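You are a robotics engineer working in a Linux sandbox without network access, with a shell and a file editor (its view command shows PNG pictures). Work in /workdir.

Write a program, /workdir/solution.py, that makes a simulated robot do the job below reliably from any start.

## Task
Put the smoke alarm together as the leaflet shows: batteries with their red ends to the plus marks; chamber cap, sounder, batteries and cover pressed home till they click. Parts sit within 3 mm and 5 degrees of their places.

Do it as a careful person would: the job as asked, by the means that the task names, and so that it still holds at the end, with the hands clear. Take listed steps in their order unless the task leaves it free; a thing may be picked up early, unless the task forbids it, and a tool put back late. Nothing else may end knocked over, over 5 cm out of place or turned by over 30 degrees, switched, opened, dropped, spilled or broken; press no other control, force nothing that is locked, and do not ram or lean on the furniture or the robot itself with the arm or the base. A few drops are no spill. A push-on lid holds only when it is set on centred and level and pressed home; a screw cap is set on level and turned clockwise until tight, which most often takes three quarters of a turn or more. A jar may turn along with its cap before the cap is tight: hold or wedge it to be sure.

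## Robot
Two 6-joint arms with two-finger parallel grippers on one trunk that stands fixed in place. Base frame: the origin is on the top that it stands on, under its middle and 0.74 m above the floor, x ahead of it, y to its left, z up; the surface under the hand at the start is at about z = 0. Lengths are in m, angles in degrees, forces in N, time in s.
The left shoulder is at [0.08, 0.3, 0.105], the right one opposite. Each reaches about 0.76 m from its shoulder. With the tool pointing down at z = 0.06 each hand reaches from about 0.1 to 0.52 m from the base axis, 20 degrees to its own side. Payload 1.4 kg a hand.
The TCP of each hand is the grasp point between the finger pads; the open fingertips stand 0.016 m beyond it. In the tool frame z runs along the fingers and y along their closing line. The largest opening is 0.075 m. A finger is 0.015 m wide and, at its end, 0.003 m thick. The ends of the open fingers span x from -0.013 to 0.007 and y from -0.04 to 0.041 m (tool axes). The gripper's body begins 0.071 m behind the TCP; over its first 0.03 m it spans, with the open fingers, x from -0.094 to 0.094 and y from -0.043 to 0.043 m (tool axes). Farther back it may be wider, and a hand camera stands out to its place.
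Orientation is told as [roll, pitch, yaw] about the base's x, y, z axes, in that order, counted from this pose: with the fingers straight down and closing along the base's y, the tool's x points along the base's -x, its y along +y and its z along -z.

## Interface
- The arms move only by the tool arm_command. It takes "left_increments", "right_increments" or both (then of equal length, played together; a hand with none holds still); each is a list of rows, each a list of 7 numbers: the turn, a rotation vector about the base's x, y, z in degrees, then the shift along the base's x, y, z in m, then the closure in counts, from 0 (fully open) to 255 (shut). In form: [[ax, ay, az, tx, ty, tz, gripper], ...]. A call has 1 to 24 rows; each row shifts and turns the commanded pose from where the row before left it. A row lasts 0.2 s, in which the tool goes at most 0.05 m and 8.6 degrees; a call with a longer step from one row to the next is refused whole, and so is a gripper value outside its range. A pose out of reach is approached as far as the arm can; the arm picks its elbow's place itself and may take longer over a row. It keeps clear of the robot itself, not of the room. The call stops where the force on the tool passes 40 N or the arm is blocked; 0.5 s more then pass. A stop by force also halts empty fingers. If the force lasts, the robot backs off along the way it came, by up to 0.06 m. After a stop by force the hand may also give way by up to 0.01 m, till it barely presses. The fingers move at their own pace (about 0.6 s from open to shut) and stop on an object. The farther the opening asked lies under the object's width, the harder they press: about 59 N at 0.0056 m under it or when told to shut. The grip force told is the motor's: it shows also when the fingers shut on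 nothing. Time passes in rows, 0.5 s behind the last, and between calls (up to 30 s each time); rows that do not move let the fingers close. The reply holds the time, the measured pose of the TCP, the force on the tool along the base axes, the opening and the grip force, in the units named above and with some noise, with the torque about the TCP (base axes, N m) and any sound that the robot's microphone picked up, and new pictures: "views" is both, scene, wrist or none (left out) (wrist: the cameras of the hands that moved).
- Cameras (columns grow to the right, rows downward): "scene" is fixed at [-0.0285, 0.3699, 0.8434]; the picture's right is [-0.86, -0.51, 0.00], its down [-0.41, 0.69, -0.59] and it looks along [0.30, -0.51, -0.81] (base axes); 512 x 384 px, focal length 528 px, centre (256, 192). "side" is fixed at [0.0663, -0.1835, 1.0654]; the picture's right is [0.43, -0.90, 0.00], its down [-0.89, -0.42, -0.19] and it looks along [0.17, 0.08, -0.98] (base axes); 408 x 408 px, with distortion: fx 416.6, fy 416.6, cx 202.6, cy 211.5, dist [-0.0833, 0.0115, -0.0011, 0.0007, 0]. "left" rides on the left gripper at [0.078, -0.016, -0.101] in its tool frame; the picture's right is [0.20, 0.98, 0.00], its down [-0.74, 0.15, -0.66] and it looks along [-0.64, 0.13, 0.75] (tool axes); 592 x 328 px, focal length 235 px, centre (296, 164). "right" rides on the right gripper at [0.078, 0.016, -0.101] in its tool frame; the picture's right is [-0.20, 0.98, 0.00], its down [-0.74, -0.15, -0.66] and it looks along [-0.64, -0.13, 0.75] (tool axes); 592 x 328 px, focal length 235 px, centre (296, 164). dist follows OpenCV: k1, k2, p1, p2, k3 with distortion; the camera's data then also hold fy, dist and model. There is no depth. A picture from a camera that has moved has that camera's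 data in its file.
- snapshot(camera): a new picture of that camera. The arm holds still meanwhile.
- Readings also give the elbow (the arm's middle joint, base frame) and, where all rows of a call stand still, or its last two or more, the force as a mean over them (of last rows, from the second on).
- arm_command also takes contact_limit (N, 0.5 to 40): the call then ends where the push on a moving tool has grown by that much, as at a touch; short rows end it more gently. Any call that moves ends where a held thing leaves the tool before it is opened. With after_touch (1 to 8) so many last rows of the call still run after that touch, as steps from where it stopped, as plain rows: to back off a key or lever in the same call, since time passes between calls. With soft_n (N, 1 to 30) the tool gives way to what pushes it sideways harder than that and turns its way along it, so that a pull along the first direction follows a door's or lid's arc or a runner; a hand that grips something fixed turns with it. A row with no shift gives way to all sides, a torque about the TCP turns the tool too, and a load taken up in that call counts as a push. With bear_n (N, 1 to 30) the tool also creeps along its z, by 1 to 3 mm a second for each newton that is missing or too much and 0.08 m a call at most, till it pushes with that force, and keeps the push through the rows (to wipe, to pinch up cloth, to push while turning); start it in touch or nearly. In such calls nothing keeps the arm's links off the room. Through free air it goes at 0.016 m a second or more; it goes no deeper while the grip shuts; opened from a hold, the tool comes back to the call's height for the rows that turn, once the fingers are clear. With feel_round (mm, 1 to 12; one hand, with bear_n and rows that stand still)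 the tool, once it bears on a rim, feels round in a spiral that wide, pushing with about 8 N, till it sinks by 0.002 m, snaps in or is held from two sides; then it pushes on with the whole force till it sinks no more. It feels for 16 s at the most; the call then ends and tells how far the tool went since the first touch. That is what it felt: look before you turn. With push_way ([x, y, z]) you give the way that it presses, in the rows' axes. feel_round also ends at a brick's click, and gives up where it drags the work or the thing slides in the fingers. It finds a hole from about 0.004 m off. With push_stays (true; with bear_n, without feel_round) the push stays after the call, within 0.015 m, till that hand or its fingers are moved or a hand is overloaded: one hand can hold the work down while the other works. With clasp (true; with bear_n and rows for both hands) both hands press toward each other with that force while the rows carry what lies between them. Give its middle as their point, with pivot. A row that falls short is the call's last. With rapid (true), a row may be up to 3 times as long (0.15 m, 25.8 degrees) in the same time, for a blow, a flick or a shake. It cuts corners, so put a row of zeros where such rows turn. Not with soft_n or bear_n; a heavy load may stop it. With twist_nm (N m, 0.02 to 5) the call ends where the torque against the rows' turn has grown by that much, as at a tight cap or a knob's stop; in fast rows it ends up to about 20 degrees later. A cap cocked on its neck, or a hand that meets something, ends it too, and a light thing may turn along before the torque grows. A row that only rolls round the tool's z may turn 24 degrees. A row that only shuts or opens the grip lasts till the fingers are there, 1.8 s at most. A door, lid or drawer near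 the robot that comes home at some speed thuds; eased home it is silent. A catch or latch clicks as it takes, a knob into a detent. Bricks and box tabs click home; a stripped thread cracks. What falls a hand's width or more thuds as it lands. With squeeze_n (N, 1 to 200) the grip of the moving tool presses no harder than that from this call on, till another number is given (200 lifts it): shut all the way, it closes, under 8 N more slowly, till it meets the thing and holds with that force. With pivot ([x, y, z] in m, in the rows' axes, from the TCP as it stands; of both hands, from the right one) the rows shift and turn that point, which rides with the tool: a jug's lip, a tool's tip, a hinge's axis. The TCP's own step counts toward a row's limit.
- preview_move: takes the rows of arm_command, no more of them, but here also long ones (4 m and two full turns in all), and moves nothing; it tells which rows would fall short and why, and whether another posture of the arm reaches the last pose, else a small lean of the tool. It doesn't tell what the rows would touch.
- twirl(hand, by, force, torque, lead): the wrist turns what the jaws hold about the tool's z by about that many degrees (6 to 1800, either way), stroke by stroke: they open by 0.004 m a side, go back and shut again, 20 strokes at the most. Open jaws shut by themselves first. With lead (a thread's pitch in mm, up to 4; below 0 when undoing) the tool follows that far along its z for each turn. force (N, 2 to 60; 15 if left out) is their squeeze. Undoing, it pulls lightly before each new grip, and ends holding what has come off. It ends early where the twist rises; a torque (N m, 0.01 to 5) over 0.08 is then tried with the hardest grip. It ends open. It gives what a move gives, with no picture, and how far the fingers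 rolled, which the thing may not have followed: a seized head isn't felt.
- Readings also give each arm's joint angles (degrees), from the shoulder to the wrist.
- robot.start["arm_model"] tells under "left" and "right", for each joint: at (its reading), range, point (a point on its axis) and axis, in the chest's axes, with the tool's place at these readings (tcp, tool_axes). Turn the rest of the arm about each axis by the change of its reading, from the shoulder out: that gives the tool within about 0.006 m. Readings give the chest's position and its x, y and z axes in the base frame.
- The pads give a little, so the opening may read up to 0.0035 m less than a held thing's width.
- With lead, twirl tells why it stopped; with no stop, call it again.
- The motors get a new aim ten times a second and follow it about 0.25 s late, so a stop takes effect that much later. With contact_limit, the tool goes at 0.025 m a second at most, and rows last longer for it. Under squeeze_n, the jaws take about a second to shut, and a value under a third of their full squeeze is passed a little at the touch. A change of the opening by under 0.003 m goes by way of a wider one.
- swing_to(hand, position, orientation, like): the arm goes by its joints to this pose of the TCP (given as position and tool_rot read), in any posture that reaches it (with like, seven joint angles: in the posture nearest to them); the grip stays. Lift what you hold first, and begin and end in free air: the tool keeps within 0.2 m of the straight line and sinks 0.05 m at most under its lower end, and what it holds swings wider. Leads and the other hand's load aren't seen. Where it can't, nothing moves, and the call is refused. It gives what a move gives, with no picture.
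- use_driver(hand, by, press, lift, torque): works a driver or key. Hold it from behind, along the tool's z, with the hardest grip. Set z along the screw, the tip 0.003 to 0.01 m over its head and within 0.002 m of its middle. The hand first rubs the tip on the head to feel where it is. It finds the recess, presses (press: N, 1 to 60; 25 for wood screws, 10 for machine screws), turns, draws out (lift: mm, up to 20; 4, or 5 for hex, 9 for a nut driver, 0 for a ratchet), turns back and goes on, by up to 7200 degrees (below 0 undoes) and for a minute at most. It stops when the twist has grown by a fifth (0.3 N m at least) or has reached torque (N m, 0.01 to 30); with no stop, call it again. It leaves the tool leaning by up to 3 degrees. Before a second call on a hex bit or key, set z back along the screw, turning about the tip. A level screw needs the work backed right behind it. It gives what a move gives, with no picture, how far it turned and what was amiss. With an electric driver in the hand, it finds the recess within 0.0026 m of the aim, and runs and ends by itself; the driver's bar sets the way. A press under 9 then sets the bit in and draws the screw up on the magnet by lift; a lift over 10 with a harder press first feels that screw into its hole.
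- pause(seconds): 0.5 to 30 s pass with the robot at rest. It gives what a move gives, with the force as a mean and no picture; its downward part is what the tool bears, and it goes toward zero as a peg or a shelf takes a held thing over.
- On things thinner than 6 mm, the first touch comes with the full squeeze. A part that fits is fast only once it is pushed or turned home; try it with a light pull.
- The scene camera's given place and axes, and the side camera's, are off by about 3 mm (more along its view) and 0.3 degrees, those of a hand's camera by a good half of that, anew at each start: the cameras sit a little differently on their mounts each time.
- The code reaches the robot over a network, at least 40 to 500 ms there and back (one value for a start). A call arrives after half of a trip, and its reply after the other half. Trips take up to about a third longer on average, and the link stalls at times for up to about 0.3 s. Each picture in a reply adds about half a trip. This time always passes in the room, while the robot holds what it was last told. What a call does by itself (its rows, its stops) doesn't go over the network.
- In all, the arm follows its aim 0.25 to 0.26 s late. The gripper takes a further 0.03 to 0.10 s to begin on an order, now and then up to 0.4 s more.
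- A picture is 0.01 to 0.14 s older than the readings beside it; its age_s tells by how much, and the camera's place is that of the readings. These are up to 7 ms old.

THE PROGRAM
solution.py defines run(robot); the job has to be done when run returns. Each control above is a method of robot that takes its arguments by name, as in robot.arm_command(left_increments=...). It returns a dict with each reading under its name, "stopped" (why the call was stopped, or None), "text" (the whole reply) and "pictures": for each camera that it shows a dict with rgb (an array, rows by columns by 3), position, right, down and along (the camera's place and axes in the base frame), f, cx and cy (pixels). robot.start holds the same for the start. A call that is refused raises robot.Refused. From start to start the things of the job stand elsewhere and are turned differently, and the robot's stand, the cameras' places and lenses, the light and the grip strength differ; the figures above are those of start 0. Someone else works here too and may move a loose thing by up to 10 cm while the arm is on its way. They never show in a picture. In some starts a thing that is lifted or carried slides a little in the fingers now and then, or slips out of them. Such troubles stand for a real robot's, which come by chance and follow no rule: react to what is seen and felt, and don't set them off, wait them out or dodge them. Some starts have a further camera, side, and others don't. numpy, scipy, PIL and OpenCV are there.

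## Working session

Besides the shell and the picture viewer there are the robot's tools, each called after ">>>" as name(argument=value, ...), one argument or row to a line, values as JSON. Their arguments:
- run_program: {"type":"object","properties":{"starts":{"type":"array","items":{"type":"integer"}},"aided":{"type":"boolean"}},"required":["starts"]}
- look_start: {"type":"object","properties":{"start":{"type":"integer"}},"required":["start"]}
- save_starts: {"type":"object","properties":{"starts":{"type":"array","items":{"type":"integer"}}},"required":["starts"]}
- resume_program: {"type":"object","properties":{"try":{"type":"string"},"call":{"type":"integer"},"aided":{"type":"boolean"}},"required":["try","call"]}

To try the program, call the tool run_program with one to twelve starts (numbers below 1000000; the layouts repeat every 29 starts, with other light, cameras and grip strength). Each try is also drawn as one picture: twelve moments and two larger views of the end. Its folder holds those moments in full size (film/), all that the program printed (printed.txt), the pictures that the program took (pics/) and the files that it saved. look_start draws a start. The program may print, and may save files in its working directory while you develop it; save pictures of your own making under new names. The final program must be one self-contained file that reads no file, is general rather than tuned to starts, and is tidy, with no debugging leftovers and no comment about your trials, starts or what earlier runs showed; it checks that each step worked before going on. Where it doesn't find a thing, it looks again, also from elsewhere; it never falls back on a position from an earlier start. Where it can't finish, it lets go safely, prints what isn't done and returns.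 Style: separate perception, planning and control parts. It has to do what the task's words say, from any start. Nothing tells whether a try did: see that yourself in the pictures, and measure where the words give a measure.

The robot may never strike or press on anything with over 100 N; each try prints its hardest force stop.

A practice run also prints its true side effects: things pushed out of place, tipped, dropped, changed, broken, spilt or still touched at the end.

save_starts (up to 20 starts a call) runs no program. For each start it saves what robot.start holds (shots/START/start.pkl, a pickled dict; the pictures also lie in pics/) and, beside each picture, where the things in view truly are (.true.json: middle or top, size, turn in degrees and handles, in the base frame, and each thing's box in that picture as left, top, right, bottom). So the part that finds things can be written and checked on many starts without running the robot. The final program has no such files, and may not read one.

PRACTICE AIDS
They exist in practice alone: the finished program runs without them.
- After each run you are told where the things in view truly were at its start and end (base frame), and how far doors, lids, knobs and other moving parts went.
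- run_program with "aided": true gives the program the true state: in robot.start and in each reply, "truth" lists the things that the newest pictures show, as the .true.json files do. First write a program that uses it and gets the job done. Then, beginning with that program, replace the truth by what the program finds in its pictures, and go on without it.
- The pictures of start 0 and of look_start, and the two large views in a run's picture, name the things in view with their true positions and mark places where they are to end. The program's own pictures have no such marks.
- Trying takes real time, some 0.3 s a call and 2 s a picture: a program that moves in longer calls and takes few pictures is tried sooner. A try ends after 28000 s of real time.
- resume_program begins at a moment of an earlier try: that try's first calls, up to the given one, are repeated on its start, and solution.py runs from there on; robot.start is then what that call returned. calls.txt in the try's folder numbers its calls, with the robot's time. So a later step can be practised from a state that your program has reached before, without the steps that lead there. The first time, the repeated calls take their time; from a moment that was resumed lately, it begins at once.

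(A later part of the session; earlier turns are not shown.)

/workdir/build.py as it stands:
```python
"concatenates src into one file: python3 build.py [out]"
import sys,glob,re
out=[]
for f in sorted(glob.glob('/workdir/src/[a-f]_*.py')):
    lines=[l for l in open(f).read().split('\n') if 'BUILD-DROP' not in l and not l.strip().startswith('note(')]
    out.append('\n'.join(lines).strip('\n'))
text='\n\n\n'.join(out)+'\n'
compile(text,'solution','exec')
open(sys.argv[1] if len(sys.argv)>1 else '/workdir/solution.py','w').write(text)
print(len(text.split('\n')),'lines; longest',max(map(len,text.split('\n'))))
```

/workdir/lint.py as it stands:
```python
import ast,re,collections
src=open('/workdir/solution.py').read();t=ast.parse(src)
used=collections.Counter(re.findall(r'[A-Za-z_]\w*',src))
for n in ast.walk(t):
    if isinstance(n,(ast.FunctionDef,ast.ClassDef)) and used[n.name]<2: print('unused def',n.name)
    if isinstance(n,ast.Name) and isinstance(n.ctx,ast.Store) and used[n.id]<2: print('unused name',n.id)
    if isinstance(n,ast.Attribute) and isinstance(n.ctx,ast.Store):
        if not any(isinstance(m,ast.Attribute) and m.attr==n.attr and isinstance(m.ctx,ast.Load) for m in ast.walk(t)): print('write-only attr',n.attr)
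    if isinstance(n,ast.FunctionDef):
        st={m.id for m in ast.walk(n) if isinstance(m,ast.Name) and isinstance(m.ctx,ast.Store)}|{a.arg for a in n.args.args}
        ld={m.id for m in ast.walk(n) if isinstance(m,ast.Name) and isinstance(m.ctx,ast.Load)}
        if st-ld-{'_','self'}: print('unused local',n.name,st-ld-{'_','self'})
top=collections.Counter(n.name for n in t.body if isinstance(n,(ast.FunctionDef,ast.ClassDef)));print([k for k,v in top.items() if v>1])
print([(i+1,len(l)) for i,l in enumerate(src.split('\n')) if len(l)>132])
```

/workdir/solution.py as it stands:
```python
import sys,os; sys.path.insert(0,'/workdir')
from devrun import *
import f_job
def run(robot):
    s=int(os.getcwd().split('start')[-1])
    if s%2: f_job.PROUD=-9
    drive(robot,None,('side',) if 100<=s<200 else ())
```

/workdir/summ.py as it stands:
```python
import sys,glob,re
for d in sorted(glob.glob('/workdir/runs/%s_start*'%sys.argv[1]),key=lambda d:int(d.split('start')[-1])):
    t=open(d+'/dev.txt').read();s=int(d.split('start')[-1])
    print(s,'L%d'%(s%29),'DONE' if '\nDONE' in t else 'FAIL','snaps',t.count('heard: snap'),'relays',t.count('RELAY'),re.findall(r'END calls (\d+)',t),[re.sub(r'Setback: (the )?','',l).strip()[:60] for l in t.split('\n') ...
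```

>>> run_program(
  starts=[536,528,151,14,22,23,333,541],
  aided=true,
)

```text
start 536: the program ran to its end; ended at 474 s after 303 calls; force stops 0; side effects: none; picture: runs/085_start536/film.png
truly, at the start (base frame, m): circuit board middle [0.298, -0.008, 0.013], turned -21.0 degrees; insect screen middle [0.125, -0.17, 0.005], turned 54.0 degrees; red test plunger middle [0.184, 0.115, 0.022], turned -47.0 degrees; chamber cap middle [0.408, -0.063, 0.006], turned -72.0 degrees; sounder middle [0.307, -0.084, 0.008], turned -126.0 degrees; blue battery middle [0.144, -0.269, 0.007], turned -21.0 degrees; blue battery middle [0.452, -0.335, 0.007], turned -131.0 degrees; alarm cover middle [0.414, -0.497, 0.027], turned -86.0 degrees; battery rest middle [0.265, -0.425, 0.006], turned -90.0 degrees; leaflet middle [0.622, -0.217, 0.133], turned -93.0 degrees
truly, at the end (base frame, m): circuit board middle [0.32, -0.241, 0.043], turned -90.0 degrees; red test plunger middle [0.32, -0.241, 0.058], turned 59.0 degrees; blue battery middle [0.276, -0.24, 0.037], turned -89.0 degrees; blue battery middle [0.364, -0.24, 0.037], turned -90.0 degrees; alarm cover middle [0.32, -0.24, 0.049], turned 50.0 degrees; battery rest middle [0.265, -0.425, 0.006], turned -90.0 degrees

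start 528: the program ran to its end; ended at 584 s after 397 calls; force stops 0; side effects: none; picture: runs/085_start528/film.png
truly, at the start (base frame, m): circuit board middle [0.27, 0.459, 0.013], turned -135.0 degrees; insect screen middle [0.428, 0.546, 0.005], turned -104.0 degrees; red test plunger middle [0.175, 0.555, 0.022], turned 122.0 degrees; chamber cap middle [0.159, 0.258, 0.006], turned -84.0 degrees; sounder middle [0.161, 0.13, 0.008], turned -7.0 degrees; blue battery middle [0.364, 0.013, 0.013], turned -179.0 degrees; blue battery middle [0.146, -0.088, 0.007], turned -91.0 degrees; alarm cover middle [0.401, -0.19, 0.027], turned -18.0 degrees; leaflet middle [0.587, 0.28, 0.133], turned -78.0 degrees; battery rest middle [0.332, 0.04, 0.006], turned -84.0 degrees
truly, at the end (base frame, m): circuit board middle [0.319, 0.211, 0.043], turned -90.0 degrees; red test plunger middle [0.319, 0.211, 0.058], turned -45.0 degrees; chamber cap middle [0.319, 0.179, 0.053], turned -129.0 degrees; sounder middle [0.32, 0.243, 0.04], turned 84.0 degrees; blue battery middle [0.364, 0.21, 0.037], turned -89.0 degrees; blue battery middle [0.276, 0.21, 0.037], turned -90.0 degrees; alarm cover middle [0.32, 0.21, 0.049], turned 160.0 degrees; battery rest middle [0.332, 0.04, 0.006], turned -84.0 degrees; white pizza box lid flap middle [0.21, -0.682, 0.002], turned to 0.0 degrees (shut 90.0, open 0.0); leaflet middle [0.587, 0.28, 0.133], turned -78.0 degrees
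truly, parts that move: white pizza box lid flap turns from 90 (shut) to 0 (open) degrees: 0 at the start, 0 to 0 on the way, 0 at the end
Setback: the insect screen lies otherwise than thought.
Setback: the cover slipped out of the fingers.

start 151: the program ran to its end; ended at 661 s after 420 calls; force stops 0; side effects: none; picture: runs/085_start151/film.png
truly, at the start (base frame, m): circuit board middle [0.27, 0.459, 0.013], turned -135.0 degrees; insect screen middle [0.428, 0.546, 0.005], turned -104.0 degrees; red test plunger middle [0.175, 0.555, 0.022], turned 122.0 degrees; chamber cap middle [0.159, 0.258, 0.006], turned -84.0 degrees; sounder middle [0.161, 0.13, 0.008], turned -7.0 degrees; blue battery middle [0.364, 0.013, 0.013], turned -179.0 degrees; blue battery middle [0.146, -0.088, 0.007], turned -91.0 degrees; alarm cover middle [0.401, -0.19, 0.027], turned -18.0 degrees; leaflet middle [0.587, 0.28, 0.133], turned -78.0 degrees; battery rest middle [0.332, 0.04, 0.006], turned -84.0 degrees; white pizza box lid flap middle [0.21, -0.682, 0.002], turned to 0.0 degrees (shut 90.0, open 0.0)
truly, at the end (base frame, m): circuit board middle [0.319, 0.209, 0.043], turned -90.0 degrees; insect screen middle [0.319, 0.178, 0.042], turned -180.0 degrees; red test plunger middle [0.319, 0.209, 0.058], turned -44.0 degrees; sounder middle [0.319, 0.241, 0.04], turned 83.0 degrees; blue battery middle [0.364, 0.21, 0.037], turned -90.0 degrees; blue battery middle [0.276, 0.21, 0.037], turned -90.0 degrees; alarm cover middle [0.32, 0.21, 0.049], turned 118.0 degrees; battery rest middle [0.332, 0.04, 0.006], turned -84.0 degrees; white pizza box lid flap middle [0.21, -0.682, 0.002], turned to 0.0 degrees (shut 90.0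, open 0.0); leaflet middle [0.587, 0.28, 0.133], turned -78.0 degrees
truly, parts that move: white pizza box lid flap turns from 90 (shut) to 0 (open) degrees: 0 at the start, 0 to 0 on the way, 0 at the end
Setback: the circuit board lies otherwise than thought.
Setback: the cover slipped out of the fingers.

start 14: the program ran to its end; ended at 395 s after 289 calls; force stops 0; side effects: none; picture: runs/085_start14/film.png
truly, at the start (base frame, m): circuit board middle [0.298, -0.008, 0.013], turned -21.0 degrees; insect screen middle [0.125, -0.17, 0.005], turned 54.0 degrees; red test plunger middle [0.184, 0.115, 0.022], turned -47.0 degrees; chamber cap middle [0.408, -0.063, 0.006], turned -72.0 degrees; sounder middle [0.307, -0.084, 0.008], turned -126.0 degrees; blue battery middle [0.144, -0.269, 0.007], turned -21.0 degrees; blue battery middle [0.452, -0.335, 0.007], turned -131.0 degrees; alarm cover middle [0.414, -0.497, 0.027], turned -86.0 degrees; battery rest middle [0.265, -0.425, 0.006], turned -90.0 degrees; leaflet middle [0.622, -0.217, 0.133], turned -93.0 degrees
truly, at the end (base frame, m): circuit board middle [0.32, -0.241, 0.043], turned -90.0 degrees; red test plunger middle [0.32, -0.241, 0.058], turned 59.0 degrees; chamber cap middle [0.32, -0.273, 0.053], turned -88.0 degrees; sounder middle [0.32, -0.209, 0.04], turned -140.0 degrees; blue battery middle [0.276, -0.24, 0.037], turned -89.0 degrees; blue battery middle [0.364, -0.24, 0.037], turned -90.0 degrees; alarm cover middle [0.32, -0.24, 0.049], turned 49.0 degrees; battery rest middle [0.265, -0.425, 0.006], turned -90.0 degrees; leaflet middle [0.622, -0.217, 0.133], turned -93.0 degrees

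start 22: the program ran to its end; ended at 499 s after 323 calls; force stops 0; side effects: none; picture: runs/085_start22/film.png
truly, at the start (base frame, m): circuit board middle [0.372, 0.02, 0.013], turned -47.0 degrees; insect screen middle [0.123, -0.125, 0.005], turned -135.0 degrees; red test plunger middle [0.468, -0.251, 0.022], turned 135.0 degrees; chamber cap middle [0.435, -0.095, 0.006], turned 68.0 degrees; sounder middle [0.363, 0.171, 0.008], turned 173.0 degrees; blue battery middle [0.213, -0.026, 0.007], turned -165.0 degrees; blue battery middle [0.19, -0.418, 0.007], turned -105.0 degrees; alarm cover middle [0.348, -0.537, 0.027], turned 20.0 degrees; battery rest middle [0.265, -0.375, 0.006], turned -90.0 degrees; leaflet middle [0.621, -0.069, 0.133], turned -89.0 degrees
truly, at the end (base frame, m): circuit board middle [0.32, -0.191, 0.043], turned -90.0 degrees; insect screen middle [0.321, -0.222, 0.042], turned -149.0 degrees; red test plunger middle [0.32, -0.191, 0.058], turned 166.0 degrees; chamber cap middle [0.32, -0.223, 0.053], turned 52.0 degrees; sounder middle [0.32, -0.159, 0.04], turned -67.0 degrees; blue battery middle [0.364, -0.19, 0.037], turned -90.0 degrees; blue battery middle [0.276, -0.19, 0.037], turned -90.0 degrees; alarm cover middle [0.32, -0.19, 0.049], turned 126.0 degrees; battery rest middle [0.265, -0.375, 0.006], turned -90.0 degrees

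start 23: the program ran to its end; ended at 504 s after 332 calls; force stops 0; side effects: none; picture: runs/085_start23/film.png
truly, at the start (base frame, m): circuit board middle [0.064, -0.152, 0.013], turned -73.0 degrees; insect screen middle [0.464, 0.055, 0.005], turned 71.0 degrees; red test plunger middle [0.1, 0.056, 0.022], turned 21.0 degrees; chamber cap middle [0.314, -0.085, 0.006], turned 51.0 degrees; sounder middle [0.301, 0.055, 0.008], turned -112.0 degrees; blue battery middle [0.182, -0.091, 0.007], turned -170.0 degrees; blue battery middle [0.141, -0.52, 0.007], turned -115.0 degrees; alarm cover middle [0.298, -0.62, 0.027], turned -118.0 degrees; leaflet middle [0.585, -0.225, 0.133], turned -82.0 degrees; battery rest middle [0.265, -0.425, 0.006], turned -90.0 degrees
truly, at the end (base frame, m): circuit board middle [0.32, -0.241, 0.043], turned -90.0 degrees; insect screen middle [0.32, -0.273, 0.042], turned -33.0 degrees; red test plunger middle [0.32, -0.241, 0.058], turned 5.0 degrees; chamber cap middle [0.32, -0.273, 0.053], turned 21.0 degrees; sounder middle [0.32, -0.209, 0.04], turned -143.0 degrees; blue battery middle [0.364, -0.24, 0.037], turned -90.0 degrees; alarm cover middle [0.32, -0.24, 0.049], turned 1.0 degrees; battery rest middle [0.265, -0.425, 0.006], turned -90.0 degrees; leaflet middle [0.585, -0.225, 0.133], turned -82.0 degrees
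Setback: the circuit board lies otherwise than thought.

start 333: the program ran to its end; ended at 457 s after 322 calls; force stops 0; side effects: none; picture: runs/085_start333/film.png
truly, at the start (base frame, m): circuit board middle [0.298, -0.008, 0.013], turned -21.0 degrees; insect screen middle [0.125, -0.17, 0.005], turned 54.0 degrees; red test plunger middle [0.184, 0.115, 0.022], turned -47.0 degrees; chamber cap middle [0.408, -0.063, 0.006], turned -72.0 degrees; sounder middle [0.307, -0.084, 0.008], turned -126.0 degrees; blue battery middle [0.144, -0.269, 0.007], turned -21.0 degrees; blue battery middle [0.452, -0.335, 0.007], turned -131.0 degrees; alarm cover middle [0.414, -0.497, 0.027], turned -86.0 degrees; battery rest middle [0.265, -0.425, 0.006], turned -90.0 degrees; leaflet middle [0.622, -0.217, 0.133], turned -93.0 degrees
truly, at the end (base frame, m): circuit board middle [0.319, -0.241, 0.043], turned -90.0 degrees; insect screen middle [0.319, -0.273, 0.042], turned -22.0 degrees; red test plunger middle [0.319, -0.241, 0.058], turned 73.0 degrees; chamber cap middle [0.319, -0.273, 0.053], turned -88.0 degrees; sounder middle [0.319, -0.209, 0.04], turned -140.0 degrees; blue battery middle [0.364, -0.24, 0.037], turned -90.0 degrees; alarm cover middle [0.32, -0.24, 0.049], turned 34.0 degrees; battery rest middle [0.265, -0.425, 0.006], turned -90.0 degrees; leaflet middle [0.622, -0.217, 0.133], turned -93.0 degrees

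start 541: the program ran to its end; ended at 724 s after 433 calls; force stops 0; side effects: none; picture: runs/085_start541/film.png
truly, at the start (base frame, m): circuit board middle [0.146, 0.194, 0.013], turned -146.0 degrees; insect screen middle [0.45, -0.123, 0.005], turned 99.0 degrees; red test plunger middle [0.178, -0.179, 0.022], turned 37.0 degrees; chamber cap middle [0.45, -0.004, 0.006], turned 114.0 degrees; sounder middle [0.287, 0.046, 0.008], turned -14.0 degrees; blue battery middle [0.45, -0.194, 0.007], turned -27.0 degrees; blue battery middle [0.331, -0.407, 0.007], turned -179.0 degrees; alarm cover middle [0.198, -0.528, 0.027], turned 115.0 degrees; battery rest middle [0.265, -0.325, 0.006], turned -90.0 degrees; leaflet middle [0.595, -0.207, 0.133], turned -88.0 degrees
truly, at the end (base frame, m): circuit board middle [0.319, -0.141, 0.043], turned -90.0 degrees; insect screen middle [0.319, -0.172, 0.042], turned 25.0 degrees; red test plunger middle [0.319, -0.141, 0.058], turned 68.0 degrees; sounder middle [0.319, -0.109, 0.04], turned -29.0 degrees; blue battery middle [0.364, -0.14, 0.037], turned -90.0 degrees; blue battery middle [0.276, -0.14, 0.037], turned -90.0 degrees; alarm cover middle [0.32, -0.14, 0.049], turned -124.0 degrees; battery rest middle [0.265, -0.325, 0.006], turned -90.0 degrees; leaflet middle [0.595, -0.207, 0.133], turned -88.0 degrees
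```

```bash
cd /workdir && python3 build.py >/dev/null; python3 summ.py 085; for d in runs/085_*; do echo $d; awk '/===== battery/{p=1} /===== cover/{p=0} p' $d/dev.txt | grep -E "seated|bed |final|look battery.*true|Setback" | sed -E 's/ +/ /g; s/from.*merit/merit/; s/F \[.*//' | cut -c1-150; done
```

```text
14 L14 DONE snaps 5 relays 0 ['289'] [] []
22 L22 DONE snaps 5 relays 0 ['323'] [] []
23 L23 DONE snaps 5 relays 0 ['332'] ['21 circuit board lies otherwise than thought'] []
151 L6 DONE snaps 5 relays 2 ['420'] ['29 circuit board lies otherwise than thought', '375 cover slipped out of the fingers'] ['! 374 arm_command stopped in row 14 (left hand): the held thing left the tool; the commanded pose is now the m']
333 L14 DONE snaps 5 relays 0 ['322'] [] []
528 L6 DONE snaps 5 relays 2 ['397'] ['49 insect screen lies otherwise than thought', '351 cover slipped out of the fingers'] []
536 L14 DONE snaps 5 relays 0 ['303'] [] []
541 L19 DONE snaps 5 relays 2 ['433'] [] []
runs/085_start14
172 t=242 cpu=24 PLAN right battery final merit 17.4 open 38 tips [ 0. -2. 2.5] cost 0.0
207 seated [-0.06 0.96 0.04 0.87 0.08 0.63] 
210 look battery [-0.02 0.45 0.73 0.97 0. 0.04] 0.84 true [44. -0.7 37. ] yaw -90.0 tilt 3 span [29. 45.]
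210 t=291 cpu=27 PLAN right battery final merit 7.6 open 38 tips [0. 2. 2.5] cost 3.0
246 seated [-0.24 1. 1.93 0.52 -0.03 0.29] 
249 look battery [-0.3 -0.65 -0.56 0.09 -0.01 0.26] 0.86 true [-44. -0.3 37. ] yaw -89.0 tilt 0 span [30. 44.]
runs/085_start151
217 t=339 cpu=29 PLAN left battery final merit 18.0 open 38 tips [ 0. -2. 2.5] cost 0.0
253 seated [ 0.37 0.43 0.27 1.25 0.71 -0.3 ] 
256 look battery [-0.03 -0.25 0.5 0.02 -0. 0.75] 0.81 true [43.8 -0.5 37. ] yaw -89.0 tilt 6 span [29. 45.]
261 bed [ 0.33 -2.05 3.86] 13.4
267 look battery [-0.01 -0.3 0.72 0.33 -0. 0.38] 0.77 true [43.8 -0.5 37. ] yaw -90.0 tilt 7 span [29. 45.]
267 t=415 cpu=33 PLAN left battery final merit 15.1 open 38 tips [0. 2. 2.5] cost 3.0
301 seated [-0.37 1.35 2.09 0.37 0.07 0.1 ] 
304 look battery [ 0.06 0.8 1.44 -0.33 0. 0.29] 0.79 true [-44.2 -0.6 37. ] yaw -89.0 tilt 0 span [30. 45.]
307 bed [-0.7 1.77 3.46] 13.0
313 look battery [ 0.19 1.41 1.94 -0.35 0.01 -0.06] 0.69 true [-44.2 -0.6 37. ] yaw -90.0 tilt 0 span [30. 44.]
runs/085_start22
199 t=311 cpu=26 PLAN right battery final merit 18.0 open 38 tips [ 0. -2. 2.5] cost 0.0
237 seated [ 0.12 0.63 -0.2 1.02 0.36 0.92] 
240 look battery [0.13 0.4 0.15 1.26 0. 0.63] 0.71 true [43.2 -0.9 37. ] yaw -90.0 tilt 1 span [30. 45.]
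240 t=375 cpu=29 PLAN right battery final merit 17.3 open 38 tips [ 0. -2. 2.5] cost 0.0
279 seated [-0.01 0.51 -0.09 0.98 0.22 0.69] 
282 look battery [ 0.1 -0.18 0.77 0.88 0. 0.15] 0.79 true [-44.8 -0.9 37. ] yaw -90.0 tilt 2 span [30. 45.]
runs/085_start23
184 t=283 cpu=27 PLAN right battery final merit 17.9 open 38 tips [ 0. -2. 2.5] cost 0.0
220 seated [ 0.29 0.39 0.55 0.6 -0.01 -0.21] 
223 look battery [ 0.26 0.52 -0.01 0.86 0.01 -0.56] 0.84 true [43.7 -0.9 37. ] yaw -91.0 tilt 1 span [30. 45.]
229 bed [-0.42 -1.95 5.3 ] 12.9
235 look battery [ 0.75 0.89 -0.63 1.21 0.02 0.08] 0.87 true [43.7 -0.9 37. ] yaw -90.0 tilt 1 span [30. 45.]
235 t=363 cpu=30 PLAN right battery final merit 17.6 open 38 tips [0. 2. 2.5] cost 0.0
273 seated [ 0.36 1.58 2.9 0.01 0.39 -0.47] 
276 look battery [ 0.05 -0.86 0.36 0.14 0. -0.01] 0.81 true [-44.3 -1.1 38. ] yaw -90.0 tilt 3 span [30. 46.]
283 bed [-0.26 2.85 4.68] 13.0
289 look battery [-0.2 -1.15 -0.45 0.6 -0.01 -0.25] 0.85 true [-44.3 -1.1 37. ] yaw -90.0 tilt 4 span [29. 45.]
runs/085_start333
186 t=269 cpu=24 PLAN right battery final merit 15.2 open 38 tips [ 0. -2. 2.5] cost 0.0
219 seated [ 0.5 0.48 -0.05 0.41 -0.59 0.83] 
222 look battery [ 0.2 -0.43 1.39 0.07 0.01 0.61] 0.84 true [43.7 -0.2 37. ] yaw -89.0 tilt 1 span [30. 45.]
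226 bed [-0.23 -2.11 4.13] 13.2
232 look battery [ 0.1 -0.36 1.17 0.33 0. 0.9 ] 0.78 true [43.7 -0.2 37. ] yaw -90.0 tilt 1 span [30. 45.]
232 t=333 cpu=27 PLAN right battery final merit 8.2 open 38 tips [0. 2. 2.5] cost 3.0
269 seated [ 0.42 1.17 2.56 0.21 -0.28 0.25] 
272 look battery [-0.05 -0.49 -0.05 -0.03 -0. 0.01] 0.86 true [-44.3 0.1 37. ] yaw -90.0 tilt 0 span [30. 44.]
275 bed [0.12 3.44 3.78] 13.100000000000001
281 look battery [-0.25 -0.93 -0.87 0.1 -0.01 -0.11] 0.69 true [-44.3 0.1 37. ] yaw -90.0 tilt 2 span [30. 45.]
runs/085_start528
219 t=323 cpu=32 PLAN left battery final merit 18.0 open 38 tips [ 0. -2. 2.5] cost 0.0
258 seated [ 0.76 -0.83 0.26 0.85 -0.39 -0.42] 
261 look battery [ 0.07 -0.77 0.05 0.55 -0. 0.78] 0.81 true [43.6 -0.2 37. ] yaw -89.0 tilt 10 span [29. 46.]
261 t=379 cpu=36 PLAN left battery final merit 15.1 open 38 tips [0. 2. 2.5] cost 3.0
296 seated [-0.09 0.21 1.83 0.63 -0.39 0.19] 
299 look battery [-0.08 0.92 2.63 -0.33 -0. -0.09] 0.75 true [-44.4 -0.6 37. ] yaw -90.0 tilt 3 span [30. 45.]
runs/085_start536
181 t=290 cpu=24 PLAN right battery final merit 17.7 open 38 tips [ 0. -2. 2.5] cost 0.0
219 seated [-0.01 1.13 0.39 0.83 -0.11 0.34] 
222 look battery [-0.14 0.49 0.87 0.39 -0. 0.22] 0.79 true [43.5 -0.1 37. ] yaw -90.0 tilt 4 span [29. 45.]
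222 t=350 cpu=27 PLAN right battery final merit 7.8 open 38 tips [0. 2. 2.5] cost 3.0
260 seated [-0.29 0.2 1.48 0.63 -0.01 0.94] 
263 look battery [-0.51 0.27 0.83 0.47 -0.01 0.47] 0.93 true [-44.5 0.2 37. ] yaw -89.0 tilt 3 span [30. 45.]
runs/085_start541
281 t=486 cpu=54 PLAN right battery final merit 17.7 open 38 tips [ 0. -2. 2.5] cost 0.0
319 seated [ 0.88 0.74 -0.16 0.46 -0.77 0.01] 
322 look battery [ 0.48 -0.13 1.22 0.15 0.02 0.2 ] 0.85 true [45.9 -0.7 37. ] yaw -90.0 tilt 9 span [29. 46.]
326 bed [ 0.46 -1.32 3.83] 13.100000000000001
332 look battery [ 0.18 -0.27 1.24 0.18 0.01 0.38] 0.79 true [45.9 -0.7 37. ] yaw -90.0 tilt 9 span [29. 46.]
332 t=569 cpu=57 PLAN right battery final merit 18.8 open 38 tips [ 0. -2. 2.5] cost 0.0
373 seated [ 0.3 1.07 0.4 1.21 -0.17 0.39] 
376 look battery [ 0.15 -0.46 2.18 0.29 0.01 -0.11] 0.85 true [-42.1 1. 37. ] yaw -90.0 tilt 3 span [29. 45.]
381 bed [-0.03 -1.88 5.48] 13.0
387 look battery [ 0.04 -0.39 1.86 0.47 0.01 -0.08] 0.85 true [-42.1 1. 37. ] yaw -90.0 tilt 3 span [30. 45.]
```

```bash
cd /workdir && for d in runs/085_start528 runs/085_start151; do echo $d; awk '/===== cover/{p=1} p' $d/dev.txt | grep -v -E "lower|press|CLOSE" | sed -E 's/ +/ /g' | cut -c1-190; done; echo; grep -l "slipped" runs/*/printed.txt | while read f; do s=${f#*start}; s=${s%%/*}; echo "${f:5:3} $s L$((s%29)) $(grep slipped $f | sed 's/Setback: the //; s/ slipped.*//' | tr '\n' ',')"; done
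```

```text
runs/085_start528
===== cover
315 calibrated right [-0.08 0.47 1.47 -0.65 -0.9 0.71 3.2 -3.21 6.23 -0.11 -0.03] [320.37 210.38] -0.27747558488564134
315 t=462 cpu=42 PLAN right cover RELAY from [ 83. -410. -0.] to [-140. -245. -0.] merit 21.9 open 75 tips [ 0. 0. 42.] cost 0.0
318 stock hover cover:3(t0.8,d4) rest:0(t0.7,d4) leaflet:3
318 look cover [-0.12 -0.27 -1.11 -0.54 0.24 -0. ] 1.00 
320 look cover [-0.43 1.46 0.23 -0.17 -0.06 0. ] 0.97 
322 look cover [-0.1 0.21 -0.77 0.05 -0.04 0. ] 0.94 
327 hold [ 0.3 -0.48 -0.84 0.02 -0.29 0. ] 0.92 at [ 2.71 -0.43 56.03] open 52.7 true [ 80.6 -401. 40. ] yaw -18.0 tilt 0 span [12. 68.]
330 hold [ 0.01 0.02 -0.03 -0.04 0.03 -0. ] 0.98 at [ 2.72 -0.4 55.99] open 52.7 true [-138.2 -243. 40. ] yaw 27.0 tilt 0 span [13. 68.]
340 t=502 cpu=44 PLAN left cover final from [-140. -245. -0.] to [ 0. -0. 22.] merit 21.4 open 75 tips [ 0. 0. 42.] cost 0.0
344 stock hover cover:4(t0.9,d4) rest:2(t0.8,d4) leaflet:?
344 look cover [ 1.36 0.31 2.83 -0.44 0.34 0. ] 0.94 
346 look cover [ 0.04 -0.1 0.4 -0.15 -0.06 0. ] 0.86 
348 look cover [ 0.46 0.68 -0.24 -0.09 -0.03 0. ] 0.87 
351 Setback: the cover slipped out of the fingers 
360 stock seek cover:11(t0.9,d7) rest:2(t0.8,d4) leaflet:3
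360 t=530 cpu=47 PLAN left cover final from [-145. -254. -0.] to [ 0. -0. 22.] merit 20.9 open 75 tips [ 0. 0. 42.] cost 0.0
363 stock hover cover:3(t0.9,d4) rest:3(t0.9,d4) leaflet:?
363 look cover [-0.44 0.99 2.98 -0.42 0.4 -0. ] 0.94 
365 look cover [ 1.83 0.92 0.21 -0.19 0.03 0. ] 0.93 
367 look cover [ 0.23 0.28 0.12 -0.19 -0.11 0. ] 0.86 
372 hold [ 0.46 0.46 0.38 -0.02 0.26 -0. ] 0.86 at [ 2.83 0.55 57.35] open 52.2 true [-140.2 -242.1 41. ] yaw 25.0 tilt 0 span [13. 68.]
376 hold [-0.03 0.03 0.07 -0. -0.13 0. ] 0.97 at [ 2.81 0.58 57.43] open 52.2 true [ -4.4 -2.4 115. ] yaw 159.0 tilt 0 span [ 87. 143.]
376 bearings None
378 hold [ 0.03 0.01 -0.07 0.01 0.1 -0. ] 0.98 at [ 2.84 0.58 57.36] open 52.2 true [-2.4 0.6 63. ] yaw 160.0 tilt 0 span [35. 91.]
378 bearings [-0.33 -0.55 0.37 -0.4 -0.04 -0.12]
 ! 385 arm_command None ['heard: snap']
388 hold [-0.4 -0.1 0.03 0.09 -0.59 0. ] 0.98 at [ 2.43 0.48 57.39] open 52.2 true [-0.4 -0.4 49. ] yaw 160.0 tilt 0 span [22. 77.]
388 bearings [ 0.56 0.2 0.36 -0.17 0.05 0.03]
391 hold [-0.01 -0.01 -0.01 0.04 -0. 0. ] 0.98 at [ 2.43 0.48 57.38] open 52.2 true [-0.4 -0.4 49. ] yaw 160.0 tilt 0 span [22. 77.]
391 bearings [ 0.1 0.32 -0.41 0.01 0.01 0.11]
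391 seated [ 0.02 0.08 2.06 0.21 -0.28 -0.13] F [1.6 0.1 2.1]
394 bearings [ 0.11 0.71 -0.5 0.09 0.01 0.12]
394 look cover [ 0.22 0.15 1.78 0.14 -0.02 -0. ] 0.97 true [-0.4 -0.4 49. ] yaw 160.0 tilt 0 span [22. 77.]
DONE
TRUE board[-1. 1. 43.] y-90 t0 z[30. 56.]; screen[ -1. -31. 42.] y77 t0 z[37. 47.]; plunger[-1. 1. 58.] y-45 t0 z[36. 79.]; cap[ -1. -31. 53.] y-129 t0 z[47. 59.]; sounder[-1. 33. 40.] y84 t
END calls 397 t 583.4 cpu 50.044145147
runs/085_start151
===== cover
332 calibrated right [-0.06 0.45 0.02 0.97 -1.28 0.53 4.06 -2.91 0.94 -0.29 -0.32] [320.21 210.54] -0.08153372278666104
332 t=525 cpu=41 PLAN right cover RELAY from [ 92. -416. -0.] to [-140. -245. -0.] merit 21.9 open 75 tips [ 0. 0. 42.] cost 0.0
335 stock hover cover:0(t0.7,d4) rest:4(t0.8,d4) leaflet:3
335 look cover [-0.2 -1.03 0.91 -0.57 0.36 -0. ] 0.96 
338 look cover [ 0.11 0.57 0.53 -0.12 -0.1 0. ] 0.97 
340 look cover [-0.07 0.5 -0.37 0.05 -0.18 0. ] 0.96 
346 hold [-0.16 -0.52 -0.6 0.02 -0.09 0. ] 0.88 at [ 2.93 -0.48 57.45] open 52.7 true [ 82.4 -400.4 42. ] yaw -18.0 tilt 0 span [14. 69.]
349 hold [ 0.02 0.01 -0.08 -0.01 0.07 -0. ] 0.95 at [ 2.95 -0.46 57.37] open 52.7 true [-138.9 -243.7 37. ] yaw 27.0 tilt 0 span [10. 65.]
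358 t=569 cpu=43 PLAN left cover final from [-140. -245. -0.] to [ 0. -0. 22.] merit 21.4 open 75 tips [ 0. 0. 42.] cost 0.0
362 stock hover cover:1(t0.6,d11) rest:2(t0.8,d4) leaflet:?
362 look cover [-4.95 1.4 4.24 -0.75 0.1 -0. ] 0.91 
364 look cover [-0.09 -0.41 0.44 -0.28 0.14 -0. ] 0.93 
366 look cover [-0.13 -0.01 0.01 -0.21 -0.09 0. ] 0.84 
372 hold [0.42 0.33 0.25 0.06 0.04 0. ] 0.85 at [ 3.76 0.38 57.46] open 52.4 true [-139.9 -243.7 41. ] yaw 27.0 tilt 0 span [14. 69.]
 ! 374 arm_command stopped in row 14 (left hand): the held thing left the tool; the commanded pose is now the measured one ['stopped in row 14 (left hand): the held thing left the tool; the 
375 Setback: the cover slipped out of the fingers 
382 stock seek cover:6(t0.8,d6) rest:5(t0.8,d4) leaflet:3
382 t=604 cpu=46 PLAN left cover final from [-140. -192. -0.] to [ 0. -0. 22.] merit 20.9 open 75 tips [ 0. 0. 42.] cost 0.0
385 stock hover cover:4(t0.8,d4) rest:2(t0.8,d4) leaflet:?
385 look cover [-1.03 2.67 3.2 -0.67 0.12 0. ] 0.92 
387 look cover [-0.11 -0.15 0.53 -0.18 -0.03 0. ] 0.90 
389 look cover [ 0.13 0.21 -0.4 -0.12 -0.05 0. ] 0.90 
393 hold [-0.1 0.37 0.1 0.03 -0.08 0. ] 0.88 at [ 2.78 0.27 57.49] open 52.9 true [-136.9 -186.7 41. ] yaw -1.0 tilt 0 span [13. 69.]
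397 hold [ 0.03 -0.01 0.11 -0.02 -0.13 -0. ] 0.99 at [ 2.82 0.27 57.6 ] open 52.9 true [ -1.2 -0.6 116. ] yaw 118.0 tilt 0 span [ 88. 144.]
397 bearings None
399 hold [-0.03 0.01 -0.02 0.03 0.09 0. ] 0.99 at [ 2.79 0.28 57.58] open 52.9 true [-1.2 -0.5 63. ] yaw 118.0 tilt 1 span [35. 92.]
399 bearings [-0.07 0.09 0.77 0.05 0.18 0.28]
 ! 408 arm_command None ['heard: snap']
411 hold [-0.3 -0.09 0.05 0.05 -0.39 0. ] 0.99 at [ 2.49 0.19 57.63] open 52.9 true [-0.2 -0.5 49. ] yaw 118.0 tilt 0 span [22. 77.]
411 bearings [ 0.48 -0.21 0.22 -0.01 0.2 0.14]
414 hold [-0.07 0. -0. 0.01 -0.08 0. ] 0.98 at [ 2.41 0.2 57.63] open 52.9 true [-0.2 -0.5 49. ] yaw 118.0 tilt 0 span [22. 77.]
414 bearings [ 0.18 0.63 -0.22 -0.11 -0.03 0.13]
414 seated [ 0.06 0.45 1.8 0.29 -0.21 -0.08] F [0. 0.9 1.4]
417 bearings [-0.14 -0.16 -0.65 0.06 0.06 -0.09]
417 look cover [ 0.23 0.42 1.7 0.15 0.08 -0. ] 0.96 true [-0.2 -0.5 49. ] yaw 118.0 tilt 0 span [22. 77.]
DONE
TRUE board[-1. -2. 43.] y-90 t0 z[30. 56.]; screen[ -1. -33. 42.] y-180 t0 z[37. 47.]; plunger[-1. -2. 58.] y-44 t0 z[36. 79.]; cap[ -1. -34. 53.] y-129 t0 z[47. 59.]; sounder[-1. 30. 40.] y
END calls 420 t 660.5 cpu 49.08304172

024 7 L7 cover,
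043 342 L23 circuit board,
046 412 L6 cover,
057 487 L23 cover,
067 494 L1 cover,
072 528 L6 cover,cover,
079 528 L6 cover,
080 540 L18 battery,
085 151 L6 cover,
085 528 L6 cover,
```

```bash
cd /workdir && python3 build.py && python3 lint.py; cp solution.py tmp/built_v10.py; cp -r src src_ctx14_v10; diff tmp/built_v9.py solution.py
```

```text
2129 lines; longest 131
unused local fingers_outline {'eye'}
unused local leaflet_outline {'eye'}
unused def run
[]
[]
423,424c423,424
<     close, and the grip then becomes a plain one. Where the part is curved, fingers that slant
<     reach a little farther, so that their pads straddle its widest place.
---
>     close, and the grip then becomes a plain one. In a centred grip, fingers that slant reach a
>     little farther, so that their pads, rather than their tips, straddle the place.
427c427
<     def __init__(self, tips, width, curved, yaw, pitch, roll=0, skew=0, aside=0, rank=FINE, cost=0):
---
>     def __init__(self, tips, width, centred, yaw, pitch, roll=0, skew=0, aside=0, rank=FINE, cost=0):
431c431
<         farther = curved * np.interp(pitch, (-40, -20, 0, 20, 40), (-6, -3.5, 0, 1, 4))
---
>         farther = centred * np.interp(pitch, (-40, -20, 0, 20, 40), (-6, -3.5, 0, 1, 4))
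434c434
<         self.closed = Grip(tips, width, curved, yaw, pitch) if roll or skew or aside else self
---
>         self.closed = Grip(tips, width, centred, yaw, pitch) if roll or skew or aside else self
438,439c438,439
< def grips(tips, width, yaws=(0,), rank=FINE, rolls=(0,), skews=(0,), aside=0, curved=True, cost=0):
<     return [Grip(tips, width, curved, yaw, pitch, roll, skew, aside, max(rank, abs(pitch) // 10 - 2), cost)
---
> def grips(tips, width, yaws=(0,), rank=FINE, rolls=(0,), skews=(0,), aside=0, centred=True, cost=0):
>     return [Grip(tips, width, centred, yaw, pitch, roll, skew, aside, max(rank, abs(pitch) // 10 - 2), cost)
538a539
> # It is put in with the fingers a little off its middle, which keeps their sloping backs off the cradles of the bay.
541,543c542,545
<                grips((0, 0, 2.5), 14.5, (-90, 90), curved=False) + grips((0, -1, 3), 50, (0, 180), ROUGH, curved=False)
<                + [grip for y in (-14, 14) for grip in grips((0, y, 2.5), 14.5, (-90, 90), ROUGH, curved=False)
<                   + grips((0, y, 4), 14.5, (-90, 90), AWKWARD, (-10, 0, 10), (-32, -16, 0, 16, 32), curved=False)],
---
>                grips((0, 2, 2.5), 14.5, (-90,)) + grips((0, -2, 2.5), 14.5, (90,))
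>                + grips((0, -1, 3), 50, (0, 180), ROUGH, centred=False)
>                + [grip for y in (-14, 14) for grip in grips((0, y, 2.5), 14.5, (-90, 90), ROUGH, centred=False)
>                   + grips((0, y, 4), 14.5, (-90, 90), AWKWARD, (-10, 0, 10), (-32, -16, 0, 16, 32), centred=False)],
1722a1725,1726
> # A part that needs bedding down is pressed once more if it ends higher than this over its seat.
> PROUD = 2.0
1970a1975
>         proud = part.bedding and self.height(arm, seat) > PROUD
1972a1978,1991
>         if proud:
>             self.bed(plan)
>             self.confirm(arm, item, seat)
> 
>     def bed(self, plan):
>         """Takes a fresh, higher hold of a part that has clicked but stands proud, and presses it down."""
>         arm, above = plan.arm, plan.arm.tool
>         arm.settle(shift(z=2) @ plan.goal @ plan.grip.T, 0.7)
>         arm.grip(0)
>         for share in (0.5, 1):
>             arm.step(shift(z=-1) @ arm.tool, force=share * plan.item.thing.bedding)
>         arm.step(arm.tool, force=1)
>         arm.grip(plan.grip.width + 7)
>         arm.step(above)
```

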